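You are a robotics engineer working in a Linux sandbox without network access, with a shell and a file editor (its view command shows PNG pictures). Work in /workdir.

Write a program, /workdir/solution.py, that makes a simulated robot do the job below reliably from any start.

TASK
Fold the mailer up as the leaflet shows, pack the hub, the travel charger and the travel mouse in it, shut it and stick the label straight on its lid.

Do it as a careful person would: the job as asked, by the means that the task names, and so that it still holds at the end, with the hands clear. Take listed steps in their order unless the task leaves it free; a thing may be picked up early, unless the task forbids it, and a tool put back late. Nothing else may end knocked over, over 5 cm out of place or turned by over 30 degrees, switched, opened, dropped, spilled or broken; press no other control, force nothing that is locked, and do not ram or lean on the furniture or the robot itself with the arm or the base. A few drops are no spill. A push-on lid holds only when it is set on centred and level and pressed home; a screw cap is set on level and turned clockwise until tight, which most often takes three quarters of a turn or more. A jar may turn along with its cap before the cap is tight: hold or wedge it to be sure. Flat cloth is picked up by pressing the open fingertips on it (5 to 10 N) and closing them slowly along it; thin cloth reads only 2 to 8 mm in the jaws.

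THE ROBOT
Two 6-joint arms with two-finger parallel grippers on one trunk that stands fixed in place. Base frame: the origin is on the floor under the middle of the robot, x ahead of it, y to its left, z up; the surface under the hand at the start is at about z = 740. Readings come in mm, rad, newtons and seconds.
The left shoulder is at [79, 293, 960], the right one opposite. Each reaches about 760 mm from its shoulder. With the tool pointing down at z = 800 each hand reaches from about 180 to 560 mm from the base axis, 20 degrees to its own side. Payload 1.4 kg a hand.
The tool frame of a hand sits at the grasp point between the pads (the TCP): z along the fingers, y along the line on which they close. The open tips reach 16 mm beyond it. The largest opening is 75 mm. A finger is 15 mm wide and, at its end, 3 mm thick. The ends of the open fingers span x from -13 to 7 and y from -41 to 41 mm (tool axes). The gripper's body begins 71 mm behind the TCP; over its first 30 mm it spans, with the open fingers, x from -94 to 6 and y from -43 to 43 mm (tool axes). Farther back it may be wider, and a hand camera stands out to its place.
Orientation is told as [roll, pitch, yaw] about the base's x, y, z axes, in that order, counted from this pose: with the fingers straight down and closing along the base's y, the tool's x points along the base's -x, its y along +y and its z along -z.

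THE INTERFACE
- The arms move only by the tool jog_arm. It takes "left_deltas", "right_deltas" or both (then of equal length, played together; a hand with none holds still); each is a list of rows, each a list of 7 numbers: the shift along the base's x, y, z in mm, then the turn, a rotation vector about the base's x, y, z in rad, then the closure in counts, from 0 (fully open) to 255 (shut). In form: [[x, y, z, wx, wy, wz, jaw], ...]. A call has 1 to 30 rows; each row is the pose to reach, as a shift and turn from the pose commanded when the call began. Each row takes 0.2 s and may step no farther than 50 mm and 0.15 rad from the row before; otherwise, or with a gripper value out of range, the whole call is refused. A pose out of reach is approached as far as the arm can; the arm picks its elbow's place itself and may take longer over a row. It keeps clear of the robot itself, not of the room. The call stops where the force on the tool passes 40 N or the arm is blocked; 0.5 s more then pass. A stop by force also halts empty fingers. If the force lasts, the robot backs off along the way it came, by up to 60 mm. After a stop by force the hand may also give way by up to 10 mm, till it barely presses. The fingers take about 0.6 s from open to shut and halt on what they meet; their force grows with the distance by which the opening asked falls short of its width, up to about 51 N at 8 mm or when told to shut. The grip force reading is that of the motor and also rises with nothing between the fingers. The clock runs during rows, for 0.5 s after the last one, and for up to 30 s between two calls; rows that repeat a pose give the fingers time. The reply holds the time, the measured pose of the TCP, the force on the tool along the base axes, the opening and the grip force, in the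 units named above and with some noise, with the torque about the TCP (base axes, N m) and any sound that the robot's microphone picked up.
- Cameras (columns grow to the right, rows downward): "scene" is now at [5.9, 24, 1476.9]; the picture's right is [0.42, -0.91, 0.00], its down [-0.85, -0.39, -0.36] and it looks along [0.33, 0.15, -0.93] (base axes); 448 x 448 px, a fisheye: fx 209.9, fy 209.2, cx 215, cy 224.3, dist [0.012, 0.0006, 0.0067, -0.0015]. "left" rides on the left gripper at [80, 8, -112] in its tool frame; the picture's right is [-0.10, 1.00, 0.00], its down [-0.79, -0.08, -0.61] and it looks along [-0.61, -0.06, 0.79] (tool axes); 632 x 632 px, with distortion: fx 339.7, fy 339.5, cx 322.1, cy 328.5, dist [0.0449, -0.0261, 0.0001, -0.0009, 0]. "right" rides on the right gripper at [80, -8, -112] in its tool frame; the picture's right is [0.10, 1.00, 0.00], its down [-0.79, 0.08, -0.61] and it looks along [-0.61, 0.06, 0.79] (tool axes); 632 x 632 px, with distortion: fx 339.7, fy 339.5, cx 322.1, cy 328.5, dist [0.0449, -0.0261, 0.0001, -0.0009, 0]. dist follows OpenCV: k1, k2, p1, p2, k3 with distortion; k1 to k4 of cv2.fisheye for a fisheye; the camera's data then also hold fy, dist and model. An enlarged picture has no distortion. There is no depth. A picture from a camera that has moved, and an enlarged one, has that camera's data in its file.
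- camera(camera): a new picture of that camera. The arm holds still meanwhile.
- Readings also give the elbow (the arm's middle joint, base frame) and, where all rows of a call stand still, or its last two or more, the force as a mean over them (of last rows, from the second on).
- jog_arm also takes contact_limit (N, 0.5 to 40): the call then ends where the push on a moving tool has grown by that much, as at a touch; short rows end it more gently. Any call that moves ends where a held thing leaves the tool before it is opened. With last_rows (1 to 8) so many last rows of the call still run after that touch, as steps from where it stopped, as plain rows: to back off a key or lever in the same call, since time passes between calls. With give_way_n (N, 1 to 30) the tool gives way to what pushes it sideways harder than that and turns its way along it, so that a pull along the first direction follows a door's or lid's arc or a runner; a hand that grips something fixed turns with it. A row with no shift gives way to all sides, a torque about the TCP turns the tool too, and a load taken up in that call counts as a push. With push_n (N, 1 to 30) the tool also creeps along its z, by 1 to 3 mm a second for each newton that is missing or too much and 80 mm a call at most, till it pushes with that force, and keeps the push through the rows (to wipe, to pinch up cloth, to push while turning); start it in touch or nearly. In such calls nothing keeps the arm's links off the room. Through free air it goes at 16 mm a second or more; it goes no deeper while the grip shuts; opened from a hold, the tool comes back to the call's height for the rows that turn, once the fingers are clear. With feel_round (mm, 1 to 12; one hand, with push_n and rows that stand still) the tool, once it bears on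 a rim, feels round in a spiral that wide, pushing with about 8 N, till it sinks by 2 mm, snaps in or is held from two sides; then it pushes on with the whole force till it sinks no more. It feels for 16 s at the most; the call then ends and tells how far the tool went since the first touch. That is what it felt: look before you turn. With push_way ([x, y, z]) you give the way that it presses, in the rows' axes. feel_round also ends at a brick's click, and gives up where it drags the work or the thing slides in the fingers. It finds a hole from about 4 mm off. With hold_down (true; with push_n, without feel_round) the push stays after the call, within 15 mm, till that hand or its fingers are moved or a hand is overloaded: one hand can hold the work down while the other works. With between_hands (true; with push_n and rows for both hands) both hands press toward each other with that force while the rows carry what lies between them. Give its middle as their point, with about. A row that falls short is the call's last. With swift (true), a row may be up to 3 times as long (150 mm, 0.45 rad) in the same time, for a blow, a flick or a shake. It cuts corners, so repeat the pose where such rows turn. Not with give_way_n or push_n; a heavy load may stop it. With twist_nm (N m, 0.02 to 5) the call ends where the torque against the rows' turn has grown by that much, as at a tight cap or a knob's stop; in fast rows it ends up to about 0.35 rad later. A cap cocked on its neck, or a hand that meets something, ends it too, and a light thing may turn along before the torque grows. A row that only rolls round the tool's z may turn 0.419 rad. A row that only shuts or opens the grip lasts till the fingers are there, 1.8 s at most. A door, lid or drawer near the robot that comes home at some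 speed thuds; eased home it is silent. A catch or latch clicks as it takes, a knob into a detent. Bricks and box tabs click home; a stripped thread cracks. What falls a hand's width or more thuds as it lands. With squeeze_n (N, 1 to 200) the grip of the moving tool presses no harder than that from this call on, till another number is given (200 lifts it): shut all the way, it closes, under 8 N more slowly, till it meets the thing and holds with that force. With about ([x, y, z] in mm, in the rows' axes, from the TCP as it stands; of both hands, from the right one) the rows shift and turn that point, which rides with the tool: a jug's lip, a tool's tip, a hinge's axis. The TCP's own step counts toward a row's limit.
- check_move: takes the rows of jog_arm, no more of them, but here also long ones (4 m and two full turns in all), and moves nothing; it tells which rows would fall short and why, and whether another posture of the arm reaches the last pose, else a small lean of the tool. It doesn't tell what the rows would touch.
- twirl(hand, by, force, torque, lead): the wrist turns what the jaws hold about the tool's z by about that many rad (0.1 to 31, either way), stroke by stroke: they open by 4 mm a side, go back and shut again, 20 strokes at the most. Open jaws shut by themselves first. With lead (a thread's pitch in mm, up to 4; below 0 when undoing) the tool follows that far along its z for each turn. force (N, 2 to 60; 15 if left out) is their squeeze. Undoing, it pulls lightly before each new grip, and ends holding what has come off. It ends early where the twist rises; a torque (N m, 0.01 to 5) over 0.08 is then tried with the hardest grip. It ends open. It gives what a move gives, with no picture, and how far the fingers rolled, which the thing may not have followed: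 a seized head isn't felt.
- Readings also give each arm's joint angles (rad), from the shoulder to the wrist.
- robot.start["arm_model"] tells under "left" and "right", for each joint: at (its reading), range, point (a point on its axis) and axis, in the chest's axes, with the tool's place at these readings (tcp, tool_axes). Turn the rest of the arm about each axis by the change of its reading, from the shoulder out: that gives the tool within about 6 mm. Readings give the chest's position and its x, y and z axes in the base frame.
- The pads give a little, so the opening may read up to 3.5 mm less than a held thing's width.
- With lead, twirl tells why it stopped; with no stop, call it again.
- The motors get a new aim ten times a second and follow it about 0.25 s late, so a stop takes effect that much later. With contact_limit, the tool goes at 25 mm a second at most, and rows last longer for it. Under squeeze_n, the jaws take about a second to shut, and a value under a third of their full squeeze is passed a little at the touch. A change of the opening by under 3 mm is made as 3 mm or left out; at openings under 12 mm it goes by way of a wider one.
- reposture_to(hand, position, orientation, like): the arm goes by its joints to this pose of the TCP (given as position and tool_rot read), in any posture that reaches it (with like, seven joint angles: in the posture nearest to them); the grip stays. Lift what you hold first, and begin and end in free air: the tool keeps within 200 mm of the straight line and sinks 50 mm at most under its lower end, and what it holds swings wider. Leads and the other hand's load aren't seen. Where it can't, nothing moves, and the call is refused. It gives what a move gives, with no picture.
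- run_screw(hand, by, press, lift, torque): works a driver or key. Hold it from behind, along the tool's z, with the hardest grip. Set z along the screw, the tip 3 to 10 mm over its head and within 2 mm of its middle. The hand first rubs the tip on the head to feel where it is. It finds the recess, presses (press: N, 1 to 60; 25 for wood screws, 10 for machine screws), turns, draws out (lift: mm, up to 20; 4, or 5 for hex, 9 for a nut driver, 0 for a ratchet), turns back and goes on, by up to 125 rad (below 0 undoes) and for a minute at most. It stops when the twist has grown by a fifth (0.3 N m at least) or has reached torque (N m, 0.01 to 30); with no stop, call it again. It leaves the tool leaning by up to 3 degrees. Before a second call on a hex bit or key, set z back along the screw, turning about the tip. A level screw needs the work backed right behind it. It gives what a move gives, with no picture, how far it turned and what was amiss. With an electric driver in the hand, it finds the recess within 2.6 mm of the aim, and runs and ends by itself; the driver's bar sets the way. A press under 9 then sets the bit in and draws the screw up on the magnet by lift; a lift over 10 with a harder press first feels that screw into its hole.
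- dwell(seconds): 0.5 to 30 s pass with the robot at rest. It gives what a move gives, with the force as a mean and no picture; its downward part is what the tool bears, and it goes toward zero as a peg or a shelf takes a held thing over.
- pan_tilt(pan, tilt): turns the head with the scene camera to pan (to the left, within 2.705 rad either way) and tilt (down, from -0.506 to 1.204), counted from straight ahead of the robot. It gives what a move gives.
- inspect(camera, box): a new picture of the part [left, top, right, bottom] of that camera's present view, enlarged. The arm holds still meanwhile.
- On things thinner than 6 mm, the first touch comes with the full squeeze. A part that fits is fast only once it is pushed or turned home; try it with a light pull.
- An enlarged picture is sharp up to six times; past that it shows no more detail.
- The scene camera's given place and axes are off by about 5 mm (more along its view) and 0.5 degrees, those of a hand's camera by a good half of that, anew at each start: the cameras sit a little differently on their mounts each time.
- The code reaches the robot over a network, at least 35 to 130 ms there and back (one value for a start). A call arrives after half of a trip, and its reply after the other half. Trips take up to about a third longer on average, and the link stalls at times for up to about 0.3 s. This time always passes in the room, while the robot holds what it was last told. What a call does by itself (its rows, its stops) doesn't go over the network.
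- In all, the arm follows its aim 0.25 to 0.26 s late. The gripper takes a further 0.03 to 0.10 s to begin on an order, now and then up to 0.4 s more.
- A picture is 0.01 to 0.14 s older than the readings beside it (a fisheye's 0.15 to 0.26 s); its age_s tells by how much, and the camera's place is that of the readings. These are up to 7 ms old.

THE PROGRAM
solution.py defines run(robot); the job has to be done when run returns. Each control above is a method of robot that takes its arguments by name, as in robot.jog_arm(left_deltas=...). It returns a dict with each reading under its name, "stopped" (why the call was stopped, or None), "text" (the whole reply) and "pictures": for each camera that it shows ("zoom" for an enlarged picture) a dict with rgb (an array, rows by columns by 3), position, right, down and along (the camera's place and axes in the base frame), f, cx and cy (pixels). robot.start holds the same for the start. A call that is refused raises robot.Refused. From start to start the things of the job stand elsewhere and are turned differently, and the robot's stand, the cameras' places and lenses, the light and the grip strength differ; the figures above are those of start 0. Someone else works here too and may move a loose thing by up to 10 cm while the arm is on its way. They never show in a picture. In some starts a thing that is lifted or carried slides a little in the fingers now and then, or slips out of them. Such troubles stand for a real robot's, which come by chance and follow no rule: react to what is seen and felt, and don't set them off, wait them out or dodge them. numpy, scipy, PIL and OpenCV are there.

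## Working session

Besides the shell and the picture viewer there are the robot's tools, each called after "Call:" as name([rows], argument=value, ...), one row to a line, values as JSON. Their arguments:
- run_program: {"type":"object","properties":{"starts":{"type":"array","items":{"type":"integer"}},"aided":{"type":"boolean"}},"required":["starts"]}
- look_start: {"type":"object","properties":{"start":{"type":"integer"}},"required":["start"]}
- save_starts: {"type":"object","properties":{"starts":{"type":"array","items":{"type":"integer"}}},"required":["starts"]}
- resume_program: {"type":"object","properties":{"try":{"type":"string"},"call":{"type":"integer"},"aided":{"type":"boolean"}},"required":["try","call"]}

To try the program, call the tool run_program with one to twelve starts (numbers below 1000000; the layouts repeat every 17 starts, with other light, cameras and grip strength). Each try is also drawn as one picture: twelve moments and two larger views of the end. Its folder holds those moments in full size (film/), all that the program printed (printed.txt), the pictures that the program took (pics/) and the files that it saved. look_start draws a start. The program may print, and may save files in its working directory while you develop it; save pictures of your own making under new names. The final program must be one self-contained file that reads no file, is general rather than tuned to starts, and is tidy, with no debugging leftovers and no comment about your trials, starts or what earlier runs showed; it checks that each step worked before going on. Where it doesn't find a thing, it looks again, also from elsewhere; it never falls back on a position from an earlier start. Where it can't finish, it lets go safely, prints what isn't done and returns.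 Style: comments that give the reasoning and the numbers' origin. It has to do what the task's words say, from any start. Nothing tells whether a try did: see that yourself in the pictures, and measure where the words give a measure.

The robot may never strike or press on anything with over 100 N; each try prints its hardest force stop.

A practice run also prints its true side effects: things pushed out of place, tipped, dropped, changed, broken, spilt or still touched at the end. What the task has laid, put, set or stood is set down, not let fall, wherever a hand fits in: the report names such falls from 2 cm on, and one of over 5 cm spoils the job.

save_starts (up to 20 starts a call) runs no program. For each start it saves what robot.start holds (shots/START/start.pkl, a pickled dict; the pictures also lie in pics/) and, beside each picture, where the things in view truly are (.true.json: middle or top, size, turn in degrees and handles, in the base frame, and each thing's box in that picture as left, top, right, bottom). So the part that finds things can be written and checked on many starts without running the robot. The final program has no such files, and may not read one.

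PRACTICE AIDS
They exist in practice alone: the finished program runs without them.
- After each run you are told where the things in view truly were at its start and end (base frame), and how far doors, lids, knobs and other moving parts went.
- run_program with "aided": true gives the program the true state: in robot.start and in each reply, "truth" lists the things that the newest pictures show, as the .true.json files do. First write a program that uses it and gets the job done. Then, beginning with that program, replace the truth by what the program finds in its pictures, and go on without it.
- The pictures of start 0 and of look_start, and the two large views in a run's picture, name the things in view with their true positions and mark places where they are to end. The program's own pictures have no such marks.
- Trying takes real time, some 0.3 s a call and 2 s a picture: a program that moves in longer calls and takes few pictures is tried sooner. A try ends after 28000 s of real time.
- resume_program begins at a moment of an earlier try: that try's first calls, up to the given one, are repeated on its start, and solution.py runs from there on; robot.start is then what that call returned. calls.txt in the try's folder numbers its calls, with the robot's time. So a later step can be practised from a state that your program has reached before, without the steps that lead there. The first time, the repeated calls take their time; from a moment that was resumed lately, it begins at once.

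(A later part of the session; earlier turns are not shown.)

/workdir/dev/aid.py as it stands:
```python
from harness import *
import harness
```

```bash
cd /workdir && cat src/f_fold.py src/g_shut.py
```

```text
def folded(panel, point, folds, flat="floor"):
    """Where the folds put a point of the flat blank while one panel stays on the table."""
    frames = panel_frames(np.eye(4), folds)
    return carry(invert(frames[flat]) @ frames[panel], point)


def hook(edge, way, tilt, depth, lean, opening):
    """The step that puts the outer fingertip a depth past the edge of a panel which stands at a tilt."""
    slant = min(lean, 90 - tilt)        # the pad bears on the edge, or the tip on the face
    return edge - depth * (way * sin(slant) + UP * cos(slant)), lean, opening


def across(way, tilt, force):
    """A force square to a tilted panel, folding it further."""
    return force * (UP * cos(tilt) - way * sin(tilt))


def rolled(side):
    """The folds of a finished side wall."""
    return {("outer", side): 90, ("rim", side): 80, ("inner", side): 100, ("front ear", side): 90, ("back ear", side): 90}


HOOK = np.array([[-FLOOR_X - WALL, -88.0]])      # where the flat blank's front edge is first lifted


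class Folder(Packer):
    def fingers(self, way, axes, steps):
        """Poses for steps (place, lean against the way, opening) of the fingertip that is outermost along a way."""
        pad = np.array([0, np.sign(axes[:, 1] @ way) / 2, 0])
        return [self.spot(place, about(np.cross(UP, way), lean) @ axes, opening * pad) for place, lean, opening in steps]

    def lead(self, arm, way, axes, steps, speed=70.0, push=(0, 0, 0), **options):
        return self.move(arm, self.fingers(way, axes, steps), speed, np.asarray(push, float) @ self.box[:3, :3].T, [step[2] for step in steps], **options)

    def stroke(self, arm, steps, speed=100.0, push=(0, 0, 0)):
        """Lead the shut fingers' ends through steps (place, axes)."""
        return self.move(arm, [self.spot(*step) for step in steps], speed, np.asarray(push, float) @ self.box[:3, :3].T, 0)

    def prise(self):
        """Lift the front edge where it overhangs the table, till the back crease keeps a bend."""
        arm, holder, out = self.arms[RIGHT], self.arms[LEFT], PANELS["front"][2]
        axes = hand(90, -wrap(self.place[2]) * 2 / 3, -90)

        def edge(back, gap=0.0):
            return folded("front", [HOOK[0, 0] - gap, HOOK[0, 1], 0], {"back": back}, "back")
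        self.stand_by(holder, arm)
        self.hold(holder, (88, 10), about(UP, -self.place[2]) @ hand(-40, 40, -75))
        # The more the finger leans under the card the better, but the hand has to clear the robot's plate.
        self.lead(arm, out, hand(90), [(edge(0, -40) + 90 * UP, 6, 75)], 150)
        self.lead(arm, out, axes, [(edge(0, -25) + 12 * UP, 6, 75)], 150)
        self.settle(arm)
        for lean in (22, 18, 14, 11, 8, 6):
            depth = min(9, 75 * sin(lean) - CARD - 1)
            steps = [(edge(0, 4) + 8 * UP, lean, 75), (edge(0, 4) - depth * UP, lean, 75)]
            if self.allows(arm, self.fingers(out, axes, steps), 75):
                break
        self.lead(arm, out, axes, steps, 50)
        trace(self, "under", arm, lean)
        press = -out * np.interp(lean, [6, 22], [3.0, 1.5])
        self.lead(arm, out, axes, [hook(edge(back), out, back, depth + back / 2, lean, 75) for back in (0, 6, 15)], 50, press)
        trace(self, "lifted", arm)
        self.lead(arm, out, hand(90), [hook(edge(back), out, back, 16, max(lean, back - 14), 75) for back in (28, 42)], 70, press / 2)
        self.rest(4)
        trace(self, "prised", arm)
        self.lead(arm, out, hand(90), [hook(edge(24), out, 24, 10, max(lean, 12), 75), (edge(24, 4) + 50 * UP, 6, 75)], 70)
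        self.unhold(holder)

    def crease_front(self, arm):
        holder, out, axes = self.arms[-arm.side], PANELS["front"][2], mirrored(arm.side, 90)

        def at(reach, back, front, depth=0.0):
            return folded("front", [-FLOOR_X - reach, arm.side * 40, depth], {"back": back, "front": front}, "back")
        down = hand(0, 22, 0)[:, 2]
        self.stand_by(holder, arm)
        self.hold(holder, (95, holder.side * 30), mirrored(holder.side, 60, 45, 110), height=50)
        self.lead(arm, out, axes, [(at(WALL + 8, 0, 0) + 70 * UP, 10, 70), (at(WALL + 7, 0, 0) + 5 * UP, 22, 70)], 120)
        trace(self, "under", arm)
        self.lead(arm, out, axes, [(at(WALL - max(0, 6 - back / 7), back, 0) + depth * down, 22, opening) for back, depth, opening in
                                 [(6, 12, 60), (20, 15, 50), (35, 16, 40), (50, 20, 30), (66, 22, 20)]], 90)
        self.lead(arm, out, axes, [(at(35, 66, 0, CARD / 2), 24, 0)] * 3)
        trace(self, "gripped", arm)
        self.expect(self.has_card(arm), "the front wall isn't in the jaws")
        self.lead(arm, out, axes, [(at(35, back, tilt - back, CARD / 2), 90 - tilt, 0) for back, tilt in
                                 [(50, 72), (33, 82), (16, 95), (0, 110)]], 70, np.outer([1, 2, 3, 4], -UP))
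        self.lead(arm, out, axes, [(at(reach, 0, front), lean, opening) for reach, front, lean, opening in
                                 [(36, 110, -20, 10), (40, 112, -18, 24), (44, 122, -12, 24), (44, 132, -10, 24), (44, 142, -10, 24)]], 40,
                  [(3, 0, -3), (5, 0, -2.5), (5, 0, -3), (4.5, 0, -4), (4.5, 0, -8)])
        for front, push in [(144, (7, 0, -12)), (147, (9, 0, -18)), (149, (9, 0, -24))]:
            self.lead(arm, out, axes, [(at(44, 0, front), -10, 24)], 40, push)
            trace(self, "over", arm)
        self.rest(9)
        self.lead(arm, out, axes, [(at(42, 5, 110), 5, 40), (at(35, 10, 60), 18, 75), (at(12, 0, 0) + 4 * UP, 20, 75)])
        trace(self, "free", arm)

    def raise_lid(self, arm):
        holder, out, axes, y = self.arms[-arm.side], PANELS["front"][2], mirrored(arm.side, 90), arm.side * 40
        angles = (10, 25, 40, 55, 68)
        self.lead(arm, out, axes, [hook(folded("floor", [-FLOOR_X, y, 0], {"back": back}, "back"), out, back, 14, 20, 75)
                                 for back in angles], 100, [across(out, back, 1.5) for back in angles])
        self.rest(4)
        trace(self, "cranked", arm)

        def wall(back, front, depth=CARD / 2):
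            return folded("front", [-FLOOR_X - 35, y, depth], {"back": back, "front": front}, "back")
        self.lead(arm, out, axes, [hook(folded("floor", [-FLOOR_X, y, 0], {"back": 30}, "back"), out, 30, 10, 15, 75),
                                 (wall(30, 75, -25), -12, 60)], 100)
        self.lead(arm, out, axes, [(wall(30, 74), -14, 0)] * 3)
        trace(self, "gripped", arm)
        self.expect(self.has_card(arm), "the front wall isn't in the jaws")
        self.move(holder, [holder.tip, pose(25 * UP) @ holder.tip, self.spot([60, holder.side * 190, 90], mirrored(holder.side, 60, 25, 90))], 150)
        self.lead(arm, out, axes, [(wall(15, 80), -5, 0), (wall(0, 85), 5, 0)], 70, [(0, 0, 0), -3 * UP])
        self.hold(holder, (10, holder.side * 195), mirrored(holder.side, 60, 38, 90), height=30)
        self.lead(arm, out, axes, [(wall(0, 85, -15), 5, 30), (wall(0, 85, -15) + 60 * UP, 5, 30)], 120)
        trace(self, "lid up", arm)

    def crease_back(self, arm):
        side, out = arm.side, PANELS["back"][2]

        def step(back, lid, inboard=20.0):
            below = np.interp(back + lid, [0, 60, 90, 110], [25, 17, 8, 3])
            return (folded("tuck", [242, side * (87.3 - inboard), -below], {"back": back, "lid": lid}),
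                    mirrored(side, np.interp(back, [50, 110], [-10, 60]), np.interp(back, [80, 140], [50, 30]), np.interp(back, [20, 70], [68, 90])))
        first = step(14, 0, -22)
        self.stroke(arm, [((0, side * 130, 150), mirrored(side, 20, 30, 70)), (first[0] + [-10, side * 25, 80], first[1]), first, step(14, 0)], 170)
        self.stroke(arm, [step(*angles) for angles in [(30, 3), (45, 8), (60, 12), (75, 15), (90, 16)]], 150)
        self.stroke(arm, [step(*angles) for angles in [(107, 17), (124, 18), (139, 18)]], 130, across(out, 140, 1.2))
        self.rest(8)
        trace(self, "back over", arm)
        self.stroke(arm, [step(*angles) for angles in [(120, 14), (100, 9), (80, 3), (68, 0), (68, 0, -50)]], 170)

    def back_grip(self, side, angle):
        return self.spot(folded("back", [FLOOR_X + 41, side * 78, CARD / 2], {"back": angle}),
                         about([0, 1, 0], 90 - angle) @ mirrored(side, -90, 46, 90))

    def raise_walls(self, side):
        """Steps 1 and 2 of the leaflet, with the hand of one side at work and the other holding."""
        arm, holder = self.arms[side], self.arms[-side]
        self.crease_front(arm)
        self.raise_lid(arm)
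        self.crease_back(arm)
        self.unhold(holder)
        self.stand_by(arm, holder)
        self.folds = {"front": 85, "back": 82, "lid": 6}
        self.survey("lid")

    def has_card(self, arm):
        return 1.2 < arm.gap < 4.5

    def take_along(self, arm, goal):
        """Slide the mailer to a place by the wall that a hand grips."""
        held, way = invert(self.box) @ arm.aim, shift(self.place, goal)
        if np.any(abs(way) > [8, 8, 3]):
            self.move(arm, [on_table(*(self.place + share * way)) @ held for share in (0.25, 0.5, 0.75, 1)], 80)
            self.place = self.place + way

    def grip_back(self, arm, goal):
        """Take the back wall from the hand's own end, bring the mailer to a place and press it on the table."""
        target = self.back_grip(arm.side, 81)
        near = pose(5 * self.box[:3, 0]) @ target
        beside = pose(arm.side * 100 * self.box[:3, 1] + 20 * UP) @ near
        self.move(arm, [pose(40 * UP) @ beside, beside, near], 170, opening=66)
        self.settle(arm)
        self.move(arm, [target] * 4, 80, opening=[36, 0, 0, 0])
        self.expect(self.has_card(arm), "the back wall isn't in the jaws")
        self.take_along(arm, goal)
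        self.move(arm, [self.back_grip(arm.side, 87)], 80, -10 * UP)
        trace(self, "back gripped", arm)
        self.survey("lid")

    def fold_ear(self, arm, wall):
        side, sign = arm.side, PANELS[wall][2][0]
        ear, axes = (wall + " ear", side), mirrored(side, -70, 33, 60)

        def step(angle, reach=40.0):
            return folded(ear, [sign * (FLOOR_X + 20), side * (EAR_Y + reach), -4], {wall: 86, ear: angle}), axes
        first = step(-35, 45)[0]
        outside = first + [0, side * 35, 0]
        self.stroke(arm, [(outside + 70 * UP, axes), (outside + 5 * UP, axes), (first, axes)], 170)
        angles = np.array([0, 30, 60, 90, 115, 142])
        self.stroke(arm, [step(angle) for angle in angles], 70, 1.8 * np.c_[-sign * cos(angles), -side * sin(angles), 0 * angles])
        self.rest(6)
        trace(self, "ear over", arm)
        self.stroke(arm, [step(100), step(55), (step(55)[0] + [0, side * 30, 70], axes)], 150)

    def right_front(self, arm):
        """Folding an ear leaves the front wall leaning out: push it upright again."""
        side, axes = arm.side, mirrored(arm.side, 0, 25, 60)
        steps = [((-85, side * 70, 100), axes), ((-85, side * 70, 45), axes), ((-56, side * 70, 45), axes)]
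        self.stroke(arm, steps, 150, [(0, 0, 0), (0, 0, 0), (2.5, 0, 0)])
        self.rest(3)
        trace(self, "righted", arm)
        self.stroke(arm, steps[1::-1], 100)

    def let_go(self, arm, opening=30, away=(0, 0, 55)):
        here = arm.tip
        self.move(arm, [here, here, here, pose(self.box[:3, :3] @ away) @ here], 120, opening=[arm.opening, opening, opening, opening])
        self.move(arm, [self.beside(arm)], 200)

    def side_steps(self, side, angles):
        steps, out = [], PANELS["outer", side][2]
        for outer in angles:
            give = min(outer / 3, 10)
            folds = {("outer", side): outer, ("rim", side): give, ("inner", side): give}
            steps.append((hook(folded(("inner", side), [-12, side * 222.2, 0], folds), out, outer + 2 * give, 18, 30, 0)[0] + 2 * out, -44, 0))
        return steps

    def raise_side(self, arm, lifted):
        side, holder = arm.side, self.arms[-arm.side]
        out, held, axes = PANELS["outer", side][2], holder.aim, hand(0, 20)
        self.lead(arm, -out, axes, [((-12, side * 246, 100), -44, 0), ((-12, side * 246, 20), -44, 0)], 170)
        self.move(holder, [pose(lifted[:3, 3], about(self.box[:3, 0], side * 5) @ lifted[:3, :3])], 60)
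        trace(self, "lifted")
        self.lead(arm, -out, axes, [((-12, side * 240, 5), -44, 0), ((-12, side * 212, 6), -44, 0)] + self.side_steps(side, [20]), 80)
        self.move(holder, [held, held], 60, [(0, 0, 0), -10 * UP])
        self.lead(arm, -out, axes, self.side_steps(side, [35, 50, 65, 80]), 100)
        trace(self, "raised")

    def roll_side(self, arm):
        side, axes = arm.side, hand(0, 25)
        out = PANELS["outer", side][2]

        def face(tilt):
            folds = {("outer", side): 90, ("rim", side): tilt / 2 - 45, ("inner", side): tilt / 2 - 45}
            return folded(("inner", side), [-8, side * 207, -1], folds)
        steps = [(120, 44, 40), (140, 43, 60), (160, 40, 60), (185, 30, 56), (210, 14, 48), (228, 0, 40), (238, -12, 38)]
        self.lead(arm, -out, axes, [(face(tilt), -lean, opening) for tilt, lean, opening in steps], 80,
                  [across(out, tilt, 2.5) * [1, tilt < 180, 1] for tilt, _, _ in steps])
        trace(self, "roll", arm)

    def latch_side(self, arm):
        side, axes = arm.side, hand(0, 25)
        out = PANELS["outer", side][2]

        def pinch(y, z, lean, tight):
            return (-8, side * y, z), lean, (104.6 - y) * cos(lean) + (58 - z) * sin(lean) - tight
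        heard = self.lead(arm, -out, axes, [pinch(75, 25, 24, 0)], 70)
        heard += self.lead(arm, -out, axes, [pinch(85, 31, 22, 1)] + [pinch(95, 34, 18, 2)] * 2, 25)
        trace(self, "squeezed", arm)
        heard += self.lead(arm, -out, axes, [pinch(95, 28, 33, 2)] * 2, 40, -6 * UP)
        trace(self, "down", arm)
        heard += self.lead(arm, -out, axes, [pinch(82, 29, 30, -6)] * 2 + [((-8, side * 78, 45), 0, 45), ((-8, side * 82, 58), -45, 48)], 100)
        heard += self.lead(arm, -out, axes, [((-8, side * 85, 51), -45, 48)], 30, -7 * UP)
        trace(self, "pressed", arm)
        self.lead(arm, -out, axes, [((-8, side * 95, 85), -40, 48)], 120)
        return heard.count("click")

    def front_grip(self, side):
        return self.spot([-FLOOR_X, side * 60, 43], mirrored(side, 90, 52, 90))

    def grip_front(self, arm, goal):
        """Take the front wall near the hand's own end, bring the mailer to a place and press it on the table."""
        target = self.front_grip(arm.side)
        self.hop({arm: (pose(35 * UP) @ target, 36)}, 90)
        self.move(arm, [target] * 4, 80, opening=[36, 0, 0, 0])
        self.expect(self.has_card(arm), "the front wall isn't in the jaws")
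        self.take_along(arm, goal)
        self.move(arm, [arm.aim], 80, -10 * UP)
        trace(self, "front gripped", arm)
        self.survey("lid")

    def first_side(self, side, goal):
        arm, holder = self.arms[side], self.arms[-side]
        self.grip_back(holder, goal)
        self.fold_ear(arm, "front")
        self.fold_ear(arm, "back")
        self.right_front(arm)
        self.raise_side(arm, pose(18 * UP - side * 9 * self.box[:3, 1]) @ self.back_grip(-side, 72))
        self.roll_side(arm)
        self.expect(self.latch_side(arm) >= 2, "the side wall's tabs didn't click")
        self.let_go(arm, 45)
        self.let_go(holder, 60, (5, -side * 100, 40))
        self.folds = {**self.folds, "front": 88, "back": 87, **rolled(side)}
        self.survey("lid")

    def second_side(self, side, goal):
        arm, holder = self.arms[side], self.arms[-side]
        self.grip_front(holder, goal)
        self.fold_ear(arm, "front")
        self.fold_ear(arm, "back")
        self.raise_side(arm, pose(14 * UP) @ holder.aim)
        self.roll_side(arm)
        self.let_go(holder)
        self.expect(self.latch_side(arm) >= 2, "the side wall's tabs didn't click")
        self.let_go(arm, 45)
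        self.folds = {**self.folds, "front": 90, "back": 89, **rolled(side)}
        self.survey("lid")


def on_lid(panel, point, lid=0.0, fold=0.0):
    """Where a point of the lid, or of a flap folded on it, is when the tray stands."""
    return folded(panel, point, {panel: fold, "back": 90, "lid": lid})


def square_to(tilt, force):
    """A force on the outer face of a panel that leans forward from upright by a tilt."""
    return -force * np.array([cos(tilt), 0, sin(tilt)])


class Shutter(Folder):
    def crease_tuck(self, arm, lid=5.0):
        side = arm.side

        def grip(tilt, lid, short=0.0):
            return self.spot(on_lid("tuck", [243 + short, side * 58, CARD / 2], lid, tilt - lid),
                             about([0, 1, 0], -tilt) @ mirrored(side, 90, 14, 90))
        self.move(arm, [grip(lid, lid, 55), grip(lid, lid)], 170, opening=60)
        self.move(arm, [grip(lid, lid)] * 4, 80, opening=[30, 0, 0, 0])
        trace(self, "gripped", arm)
        self.move(arm, [grip(*angles) for angles in [(30, 0), (55, -8), (72, -20), (82, -35)]], 130)
        self.rest(5)
        trace(self, "tuck", arm)
        self.move(arm, [grip(66, -18), grip(60, -5), grip(60, -5), grip(60, -5), grip(60, -5, 45)], 170, opening=[0, 0, 30, 30, 30])
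        trace(self, "free")

    def fold_wing(self, arm, lid=5.0):
        side = arm.side

        def grip(angle, reach=22.0, opening=0.0, short=0.0):
            turned, tilt = -10 if opening else 90 - angle, lid - angle / 14
            return self.spot(on_lid(("wing", side), [178, side * (WING_Y + reach), CARD / 2], tilt, angle),
                             about([0, 1, 0], -tilt) @ mirrored(side, turned, 49, turned), (0, side * opening / 2, short))
        self.move(arm, [grip(0, short=60), grip(0)], 170, opening=60)
        self.settle(arm)
        self.move(arm, [grip(0)] * 4, 80, opening=[30, 0, 0, 0])
        trace(self, "gripped", arm)
        self.move(arm, [grip(angle) for angle in (25, 50, 75, 100)], 170)
        trace(self, "turned", arm)
        angles = np.array([100, 115, 130, 145])
        self.move(arm, [grip(angle, 36, 26) for angle in angles], 50, 2.8 * np.c_[-cos(angles), -side * sin(angles), 0 * angles] @ self.box[:3, :3].T, 26)
        self.rest(7)
        trace(self, "wing", arm)
        self.move(arm, [grip(110, 36, 26), grip(70, 36, 26), grip(70, 36, 26, 45)], 150)
        trace(self, "free")

    def tuck_in(self, lid=-10.0):
        arm, backer, out = self.arms[RIGHT], self.arms[LEFT], PANELS["front"][2]
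        axes, behind = hand(90, 16, 90), mirrored(LEFT, 0, 58, 98)

        def astride(lid, tuck, above=0.0):
            return on_lid("tuck", [254.5, 0, 0], lid, tuck) + above * UP, max(lid - 40, 3) + above / 3, 43
        self.stroke(backer, [((85, 190, 90), behind), ((85, 20, 35), behind), ((66, -5, 25), behind)], 170)
        self.lead(arm, out, axes, [((20, -140, 220), 12, 43), astride(lid, 64, 28), astride(lid, 64, 12)], 170)
        self.settle(arm, backer)
        trace(self, "above")
        for angles, back in [([(lid + 3, 80), (5, 88), (20, 88), (35, 88), (48, 92)], 0), ([(54, 102), (57, 113), (63, 113), (72, 108)], 2.5)]:
            self.move(backer, [backer.aim], push=-back * self.box[:3, 0])
            self.lead(arm, out, axes, [astride(*pair) for pair in angles], 60, [square_to(lid + tuck, (tuck - 64) / 9) + square_to(lid, 1.8) for lid, tuck in angles])
            trace(self, "led", arm, backer)
        for x, z, lean, push in [(-54, 64, 20, (1.5, 0, -6)), (-60, 64, 8, (0, 0, -7)), (-64, 63, -5, (0, 0, -12))]:
            self.lead(arm, out, axes, [((x, 0, z), lean, 43)], 50, push)
            trace(self, "rolled", arm, backer)
        self.rest(9)
        trace(self, "home", *self.arms.values())
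        self.unhold(*self.arms.values())
        trace(self, "free")

    def fold_flaps(self, goal):
        """Step 6 of the leaflet: the lid's wings and its tuck flap."""
        for side in SIDES:
            arm, holder = self.arms[side], self.arms[-side]
            self.grip_front(holder, goal)
            self.fold_wing(arm)
            self.folds = {**self.folds, ("wing", side): 87}
            if side == RIGHT:
                self.crease_tuck(arm)
                self.folds = {**self.folds, "tuck": 64, "lid": -10}
            self.let_go(arm, 30, (0, side * 35, 5))
            self.let_go(holder)
            self.survey("lid", "tuck", ("wing", side))

    def shut(self):
        self.tuck_in()
        self.let_go(self.arms[LEFT], 0, (10, 100, 70))
        self.let_go(self.arms[RIGHT])
        self.folds = {**self.folds, "tuck": 90, "lid": 90}
        self.survey("lid", "tuck")
```

```bash
cd /workdir && cat src/h_label.py src/i_job.py dev/harness.py dev/logs.sh dev/show.sh; cat solution.py aid.py; ls dev
```

```text
# ---------------------------------------------------------------- the label
# Its frame lies under its middle, with x from its free lip toward the feeder's back.

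LIP = -15.0                         # from here forward the label stands out from the feeder
LABEL_Y = -21.0                     # the leaflet draws it this far right of the lid's middle
LID_Z = 57.5
# Ways to hold the lip: the corner (the fingers' slanting edges point away from the label), the turn of
# the hand within the plane of its pads, and the lean of that plane from upright. Plainest first.
LABEL_GRIPS = sorted(((corner, skew, lean) for corner in SIDES for skew in range(-30, 46, 15) for lean in (55, 50, 45)),
                     key=lambda grip: 10 * (grip[0] != LEFT) + abs(grip[1]) + 4 * (55 - grip[2]))


def pinch(grip, x, y, z, roll=0.0, opening=0.0):
    """The pose, in the label's frame, of a hand whose lower fingertip is at a place; y counts toward its corner."""
    corner, skew, lean = grip
    return pose(np.array([x, corner * y, z]) + opening / 2 * np.array([cos(lean), 0, sin(lean)]),
                about([1, 0, 0], corner * roll) @ about([0, -1, 0], lean) @ hand(90 * corner, skew, 90))


class Labeller(Shutter):
    def peel(self, grip):
        """Lift the lip's corner with the lower finger, pinch it, and peel the label off from that corner."""
        arm, lean = self.arms[RIGHT], grip[2]

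        def at(*step):
            return on_table(*self.things["label"]) @ pinch(grip, *step)
        self.travel({arm: (at(-70, 41, 125, 0, 26), FULL_OPENING)})
        self.move(arm, [at(-65, 41, 100, 0, 26)] * 2)
        self.expect(self.sight(arm, "label") < 20, "the label isn't where it was")
        self.move(arm, [at(-65, 41, 100, 0, 26), at(-62, 41, 66, 0, 26)], 100, opening=26)
        self.settle(arm)
        self.move(arm, [at(-38, 41, 66, 0, 26), at(-33, 41, 77, 0, 20), at(-28, 41, 83, 0, 6)], 40, opening=[26, 20, 6])
        x, z = LIP - 15 * sin(lean), 75 + 15 * cos(lean)
        self.move(arm, [at(x, 41, z)] * 2, opening=0, squeeze_n=7)
        trace(self, "pinched", arm)
        self.move(arm, [at(x + ahead, y, z + up, roll) for up, ahead, y, roll in [
            (8, 2, 41, 5), (18, 5, 38, 10), (30, 8, 32, 14), (42, 10, 24, 17), (56, 12, 15, 20), (75, 12, 5, 20),
            (100, 10, 0, 10)]], 40)
        trace(self, "peeled", arm)

    def lay(self, grip):
        """Set the hanging label's far edge on the lid, lower it like a flap, pin it and let go."""
        arm, pinner, (corner, _, lean) = self.arms[RIGHT], self.arms[LEFT], grip

        def at(slope, roll=0.0, above=0.0):
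            return self.box @ pose([0, LABEL_Y, LID_Z + above]) @ pinch(
                grip, 45.5 - 60.7 * cos(slope) - 15 * sin(lean), 41, 60.7 * sin(slope) + 15 * cos(lean), roll)
        self.move(arm, [at(49, -6, 50), at(49, -6, 15)], 120)
        self.settle(arm)
        trace(self, "near", arm)
        self.move(arm, [at(45, -5), at(30, -2), at(15), at(2)], 30)
        trace(self, "laid", arm)
        axes = mirrored(LEFT, 90, 25, 95)
        self.stroke(pinner, [((20, 120, 150), axes), ((5, LABEL_Y, 100), axes), ((0, LABEL_Y, 66), axes)], 150)
        self.settle(pinner)
        self.stroke(pinner, [((0, LABEL_Y, LID_Z), axes)], 30, -5 * UP)
        self.move(arm, [at(2), at(2) @ pose([0, 0, -30])], 40, opening=9, squeeze_n=200)
        trace(self, "out", arm, pinner)
        self.move(arm, [pose(40 * UP - 60 * self.box[:3, 1]) @ arm.aim, self.beside(arm)], 150)
        self.unhold(pinner)
        for x, ys in ((0, (-20, -41, 20, 41)), (30, range(41, -42, -20)), (-28, range(-41, 42, 20))):
            for y in ys:
                dab = [((x, LABEL_Y + y, LID_Z + z), axes) for z in (22 if x < 0 else 10, 0, 0, 10)]
                self.stroke(pinner, dab, 100, np.outer([0, 0, -5, 0], UP))
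        self.let_go(pinner, 0, (0, 50, 30))
        trace(self, "stuck")


# ---------------------------------------------------------------- the job

WALLS_SHAPE = np.array(rectangle(-65, 75, -223, 223), float)    # what the mailer covers with two walls up
BOX_SHAPE = np.array(rectangle(-60, 85, -140, 140), float)


class Job(Labeller):
    def edge_places(self):
        """Places of the blank with its hook point just over the table's edge.

        A near edge leaves the hand no room to lean toward the robot's plate, so there the blank lies askew."""
        heading, overhang = (-30, 5) if self.edge < 235 else (0, 10)
        x = self.edge - overhang - placed([0, 0, heading], HOOK)[0, 0]
        return np.array([(x, y, heading) for y in range(-110, 91, 10)])

    def plan(self):
        """Choose a place for each step, and the hands that work in it. Returns the cells that this needs free."""
        def walls(side, first):
            return lambda job: (job.raise_walls(side), job.grip_back(job.arms[-first], job.place))
        choices = [self.station(Job.prise, OUTLINE, self.place, self.edge_places(), -np.inf)]
        choice, self.wall_side, self.first = min(
            ((self.station(walls(side, first), OUTLINE, choices[0][1]), side, first) for side in (RIGHT, LEFT) for first in SIDES),
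            key=lambda choice: choice[0][0])
        choices.append(choice)
        # Each step ends with the grip by which the mailer is taken to the next one's place.
        for shape, step in [
                (WALLS_SHAPE, lambda job: (job.first_side(self.first, job.place), job.grip_front(job.arms[self.first], job.place))),
                (BOX_SHAPE, lambda job: (job.second_side(-self.first, job.place), job.grip_front(job.arms[RIGHT], job.place))),
                (BOX_SHAPE, lambda job: (job.fold_flaps(job.place), job.shut()))]:
            choices.append(self.station(step, shape, choices[-1][1]))
        costs, self.stations, points = zip(*choices)
        trace(self, "note", self.wall_side, self.first, *zip(np.round(costs), self.stations))
        self.expect(max(costs) < np.inf, "there is no room to fold the mailer")
        points, needed = np.concatenate(points), np.zeros_like(patch(OUTLINE))
        needed[cells(points[points[:, 2] < TABLE_Z + GOODS_HEIGHT + 15])] = 1
        way = [self.place, *self.route(self.place, self.stations[0]), *self.stations[1:]]
        for i, (start, goal) in enumerate(zip(way, way[1:])):
            for place in np.linspace(start, start + shift(start, goal), 8):
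                needed |= patch(placed(place, OUTLINE if i < len(way) - 4 else WALLS_SHAPE))
        return cv2.dilate(needed, disc(16))

    def make_room(self):
        needed = self.plan()
        for name in GOODS[::-1]:
            self.set_aside(name, needed)
        self.park(*self.arms.values())
        self.find_blank()

    def open_blank(self):
        """Give the back crease a first bend, so that pressing on one half of the blank lifts the other."""
        goal = self.stations[0]
        self.slide(goal, lambda off: abs((placed(self.place, HOOK) - placed(goal, HOOK))[0, 0]) < 2.5
                   and abs(off[1]) < 10 and abs(off[2]) < 4)
        self.prise()
        self.park(*self.arms.values())
        self.folds = {"back": 12}
        self.survey("back")

    def look_round(self):
        self.gauge()
        trace(self, "gauged")
        self.measure_edge()
        self.chart()

    def stand_walls(self):
        self.slide(self.stations[1], lambda off: np.all(abs(off) < [8, 10, 3]))
        self.raise_walls(self.wall_side)

    def bring_to_rest(self):
        if np.any(abs(shift(self.place, self.stations[4])) > [12, 20, 5]):
            self.grip_front(self.arms[RIGHT], self.stations[4])
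            self.let_go(self.arms[RIGHT])

    def stick_label(self):
        for grip in LABEL_GRIPS:
            if self.rehearse(lambda job: (job.peel(grip), job.lay(grip)), self.place)[0] > 0.02:
                break
        else:
            raise Stuck("the label is out of reach")
        trace(self, "note", grip)
        self.peel(grip)
        self.lay(grip)

    def steps(self):
        return [
            ("finding the things", self.look_round),
            ("making room", self.make_room),
            ("opening the blank", self.open_blank),
            ("the front and back walls", self.stand_walls),
            ("the first side wall", lambda: self.first_side(self.first, self.stations[2])),
            ("the second side wall", lambda: self.second_side(-self.first, self.stations[3])),
            ("moving the box", self.bring_to_rest),
            *((f"packing the {name}", lambda name=name: self.pack(name)) for name in GOODS),
            ("the lid's flaps", lambda: self.fold_flaps(self.stations[4])),
            ("shutting the lid", self.shut),
            ("the label", self.stick_label)]
"""dev only: loads src/*.py, adds checkpoints + logging"""
import glob,os,pickle,time,sys
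for f in sorted(glob.glob('/workdir/src/*.py')): exec(compile(open(f).read(),f,'exec'))
np.set_printoptions(precision=1,suppress=True,linewidth=200)
SH={'front wall':'F','back wall':'B','lid':'lid','tuck flap':'tuck','left front ear':'LFe','right front ear':'RFe','left back ear':'LBe','right back ear':'RBe','left outer wall':'Lo','left wall top':'Lt','left inner wall':'Li','right outer wall':'Ro','right wall top':'Rt','right inner wall':'Ri','left lid wing':'Lw','right lid wing':'Rw'}
def log(*a):
    with open('log.txt','a') as f: print(*a,file=f)
class Counted:
    def __init__(s,r,n): s._r=r;s.n=n;s.Refused=r.Refused;s.start=r.start;s.truth=r.start.get('truth');s.t=r.start.get('t');s.calls=[]
    def __getattr__(s,k):
        def f(**kw):
            r=getattr(s._r,k)(**kw);s.n+=1;s.truth=r.get('truth',s.truth);s.t=r.get('t',s.t)
            for l in r['text'].split('\n'):
                if 'so far' not in l and ('sound' in l or 'heard' in l or 'stop' in l or 'short' in l): log('   #',s.n,l)
            return r
        return f
def truth(job):
    o=[]
    for t in job.robot.truth or []:
        n=t['name']
        if n=='mailer': o.insert(0,'box %d,%d,%d'%tuple(t['centre'])+f" h{wrap(t['yaw']+90):.0f}"+(f" TILT {t['tilt']}" if t['tilt'] else ''))
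        elif 'now' in t and n[7:] in SH and abs(t['now'])>.9: o.append(f"{SH[n[7:]]}={t['now']:.0f}")
    if not any(x.startswith('B=') for x in o):
        for t in job.robot.truth or []:
            if t['name'].endswith('back ear') and job.place is not None:
                a=np.array(t['axis'])*(1 if 'left' in t['name'] else -1)@job.box[:3,:3];o.append(f'B~{np.degrees(np.arctan2(a[2],a[0])):.0f}');break
    if not any(x.startswith('F=') for x in o):
        for t in job.robot.truth or []:
            if t['name'].endswith('front ear') and job.place is not None:
                a=np.array(t['axis'])*(1 if 'left' in t['name'] else -1)@job.box[:3,:3];o.append(f'F~{np.degrees(np.arctan2(-a[2],a[0])):.0f}');break
    return ' '.join(o[:1]+sorted(o[1:]))
def state(job,tag,*arms):
    o=f'[{job.robot.n}] {tag}: '+truth(job)
    for a in arms:
        B=invert(job.box)
        o+=f' | {a.name[0]} off {(B@a.tip)[:3,3]-(B@a.aim)[:3,3]} F {a.force.round().astype(int)} g{a.gap}'
    log(o)
def snap(job,tag,w=230,c=(20,0,20),hands=()):
    p=job.look(carry(job.box,np.array(c)+[[0,w,0],[0,-w,0]]));keep(job,p,tag);tr=list(job.robot.truth or [])
    for s in hands:
        keep(job,job.look_from(job.arms[s]),tag+'_'+job.arms[s].name[0]);tr+=[t for t in job.robot.truth or [] if t['name'] not in [x['name'] for x in tr]]
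    job.robot.truth=tr
    state(job,tag);return p
def keep(job,p,tag):
    os.makedirs('snaps',exist_ok=True);n=f'snaps/{job.robot.n:04d}_{tag}'
    cv2.imwrite(n+'.png',p.rgb[...,::-1])
    pickle.dump(dict(data={k:v for k,v in p.data.items() if k!='rgb'},frame=p.frame,truth=job.robot.truth,place=job.place,folds=dict(getattr(job,'folds',{})),arms={s:dict(joints=a.joints,slack=a.slack,errors=a.errors,gap=a.gap,goal=a.goal) for s,a in job.arms.items()}),open(n+'.pkl','wb'))
def ck(job,tag):
    job.rest();r=job.robot;job.robot=None
    os.makedirs('/workdir/ck',exist_ok=True)
    key='%s_%s_%s'%(job.reply['t'],job.reply['left_position'],job.reply['right_position'])
    pickle.dump((job,r.n),open(f'/workdir/ck/{os.path.basename(os.getcwd())}_{r.n}_t{job.reply["t"]}.pkl','wb'));job.robot=r
    log('CHECKPOINT',tag,os.path.basename(os.getcwd()),r.n)
JOB=[]
def begin(robot,cls):
    r=begin_(robot,cls);JOB[:]=[r[0]];return r
def begin_(robot,cls):
    if robot.start.get('t',1)==0: return cls(Counted(robot,0)),True
    st=os.path.basename(os.getcwd()).split('_')[1]
    c=sorted(glob.glob(f'/workdir/ck/*_{st}_*.pkl'),key=lambda f:(abs(float(f.split('_t')[-1][:-4])-robot.start['t']),-os.path.getmtime(f)))
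    job,n=pickle.load(open(c[0],'rb'));job.__class__=cls;job.robot=Counted(robot,n);log('RESUMED',c[0],robot.start['t']);job.note(robot.start)
    return job,False

def tipzoom(job,a,tag,pt=(0,0,0),w=50):
    p=Picture(job.robot.start['pictures'][a.name]) if a.name in job.robot.start.get('pictures',{}) else Picture(pickle.load(open('/workdir/shots/0/start.pkl','rb'))['pictures'][a.name])
    u,v=p.pixels(pt,a.camera_seat())
    keep(job,Picture(job.robot.inspect(camera=a.name,box=[int(u-w),int(v-w),int(u+w),int(v+w)])['pictures']['zoom'],a.tip@a.camera_seat()),tag)

def ang(job,name):
    for t in job.robot.truth or []:
        if t['name']=='mailer '+name: return t['now']
    return float('nan')
def tplace(job):
    for t in job.robot.truth or []:
        if t['name']=='mailer': return np.array([*t['centre'][:2],wrap(t['yaw']+90)])+getattr(job,'off',np.array([4,-5.4,-.4]))

def safe(f):
    def run(robot):
        try: f(robot)
        except Exception as e:
            import traceback
            log('EXC',repr(e),[(os.path.basename(x.filename)[:3],x.lineno) for x in traceback.extract_tb(e.__traceback__)][1:])
            if JOB: snap(JOB[0],'exc',hands=SIDES);state(JOB[0],'exc',*JOB[0].arms.values());log([(invert(JOB[0].box)@a.tip)[:3,3] for a in JOB[0].arms.values()])
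    return run

def zoomat(job,a,tag,pt,w=50):
    """zoom of a hand camera at a point of the mailer's frame"""
    p=Picture(pickle.load(open('/workdir/shots/1/start.pkl','rb'))['pictures'][a.name],a.tip@a.camera_seat())
    u,v=np.clip(p.pixels(carry(job.box,pt)),w,632-w)
    keep(job,Picture(job.robot.inspect(camera=a.name,box=[int(u-w),int(v-w),int(u+w),int(v+w)])['pictures']['zoom'],p.frame),tag)
def fine(job,side='left'):
    a=[ang(job,side+n) for n in(' outer wall',' wall top',' inner wall')];c=np.cumsum(a)
    log('   fine',a,'tab y %.1f z %.1f'%(FLOOR_Y+[57,7,58]@cos(c),1.4+[57,7,58]@sin(c)))
def thing(job,name):
    for t in job.robot.truth or []:
        if t['name']==name: return np.array([*t['centre'][:2],t['yaw']])+getattr(job,'off',np.array([4,-5.4,-.4]))
def tlog(job,*names):
    log('   ',*[f"{t['name']} {t['centre']} yaw {t['yaw']} tilt {t['tilt']} z{t['foot_top_z']};" for t in job.robot.truth or [] if t['name'] in names])

SNAP=set()
def fmt(a):
    if isinstance(a,(float,np.floating)): return f'{a:.2f}'
    if isinstance(a,(tuple,list)): return '('+','.join(map(fmt,a))+')'
    return str(a)
def pn(n): return n if isinstance(n,str) else ('L' if n[1]>0 else 'R')+n[0]
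def mine(job,t):
    """a true place in the program's frame"""
    M=getattr(job,'M',np.eye(4));p=carry(M,t['centre'])
    return np.r_[p[:2],t['yaw']+bearing(M[:3,0])+(t['name']!='hub')*90]
def align(job):
    m=[t for t in job.robot.truth or [] if t['name']=='mailer']
    if m: job.M=job.box@invert(on_table(*m[0]['centre'][:2],m[0]['yaw']+90))
def err(job,name,place):
    for t in job.robot.truth or []:
        if t['name']==name and place is not None:
            e=place-mine(job,t);e[2]=wrap(e[2],180);return f'err{e}'
    return 'err?'
def trace(job,tag,*args):
    if "play" in job.__dict__: return
    arms=[a for a in args if isinstance(a,Arm)];pics=[a for a in args if isinstance(a,Picture)];rest=[a for a in args if not isinstance(a,(Arm,Picture))]
    for p in pics: keep(job,p,tag.replace(' ','_'))
    n=job.robot.n
    if tag=='gauged': return align(job)
    if tag=='seek': return log(f'[{n}] seek',args[0],fmt(args[1]),err(job,args[0],args[1][1]))
    if tag=='sight': return log(f'[{n}] sight',*map(fmt,rest),err(job,rest[0],None if rest[2] is None else job.things[rest[0]]+rest[2]))
    if tag=='survey': return log(f'[{n}] survey',job.place,err(job,'mailer',job.place),fmt(rest[1]),*[f'{pn(k)}:{job.folds[k]:.0f}' for k in rest[0]],'|',truth(job))
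    if tag in('lag','dragged','note'): return log(f'[{n}]',tag,*map(fmt,rest))
    if tag in SNAP or '*' in SNAP:
        tr=[]
        for nm,p in [('',job.look(carry(job.box,np.array([20,0,20])+[[0,260,0],[0,-260,0]])))]:
            keep(job,p,tag.replace(' ','_'));tr=list(job.robot.truth or [])
        for a in arms:
            keep(job,job.look_from(a),tag.replace(' ','_')+'_'+a.name[0]);tr+=[t for t in job.robot.truth or [] if t['name'] not in [x['name'] for x in tr]]
        job.robot.truth=tr
    state(job,' '.join([tag]+list(map(fmt,rest))),*arms)
def go(robot,upto=99,snap=(),cls=None):
    SNAP.clear();SNAP.update(snap)
    j,fresh=begin(robot,cls or Job)
    for i,(n,f) in enumerate(j.steps()):
        if getattr(j,'stage',0)<=i<=upto:
            log(f'--- {i} {n} [{j.robot.n}] t={j.robot.t}');f();j.stage=i+1;ck(j,n)
    return j
#!/bin/bash
# logs.sh RUN [grep pattern]
cd /workdir; for r in $(ls -dv runs/$1*); do echo "== $r"; cat $r/log.txt | grep -v CHECKPOINT | grep -E "${2:-.}" | if [ -n "$Q" ]; then sed -E 's/ ([LR][FB]e|[LR][iot])=[-0-9]+//g'; else cat; fi | tr -s ' ' | cut -c1-${W:-230} | tail -${T:-1000}; done; date
#!/bin/bash
# show.sh [cols size [glob [run]]]: log + montage of snaps of the newest run; Q=1 hides tray angles
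cd /workdir; r=${4:-$(ls -d runs/* | tail -1)}; echo $r; cat $r/log.txt | if [ -n "$Q" ]; then sed -E 's/ ([LR][FB]e|[LR][iot])=[-0-9]+//g'; else cat; fi | tr -s ' '; python3 dev/mont.py ${1:-4} ${2:-380} $r/snaps/${3:-*}.png; date
import sys;sys.path.insert(0,'/workdir/dev')
from aid import *
@safe
def run(robot): go(robot)
__pycache__
a.png
aid.py
b.png
cal.pkl
dry.py
ed.py
edge.py
gaps.py
geo.py
harness.py
kin.py
label_lay.txt
label_pick.txt
latch2.txt
lay.py
logs.sh
maps.py
model.py
mont.py
opt.py
rch.py
rect.py
show.sh
square.txt
t1.py
t10.py
t11.py
t12.py
t13.py
t14.py
t15.py
t16.py
t17.py
t18.py
t19.py
t2.py
t20.py
t21.py
t22.py
t23.py
t24.py
t25.py
t26.py
t27.py
t3.py
t4.py
t5.py
t6.py
t7.py
t8.py
t9.py
tab.py
vis.py
zones.py
```

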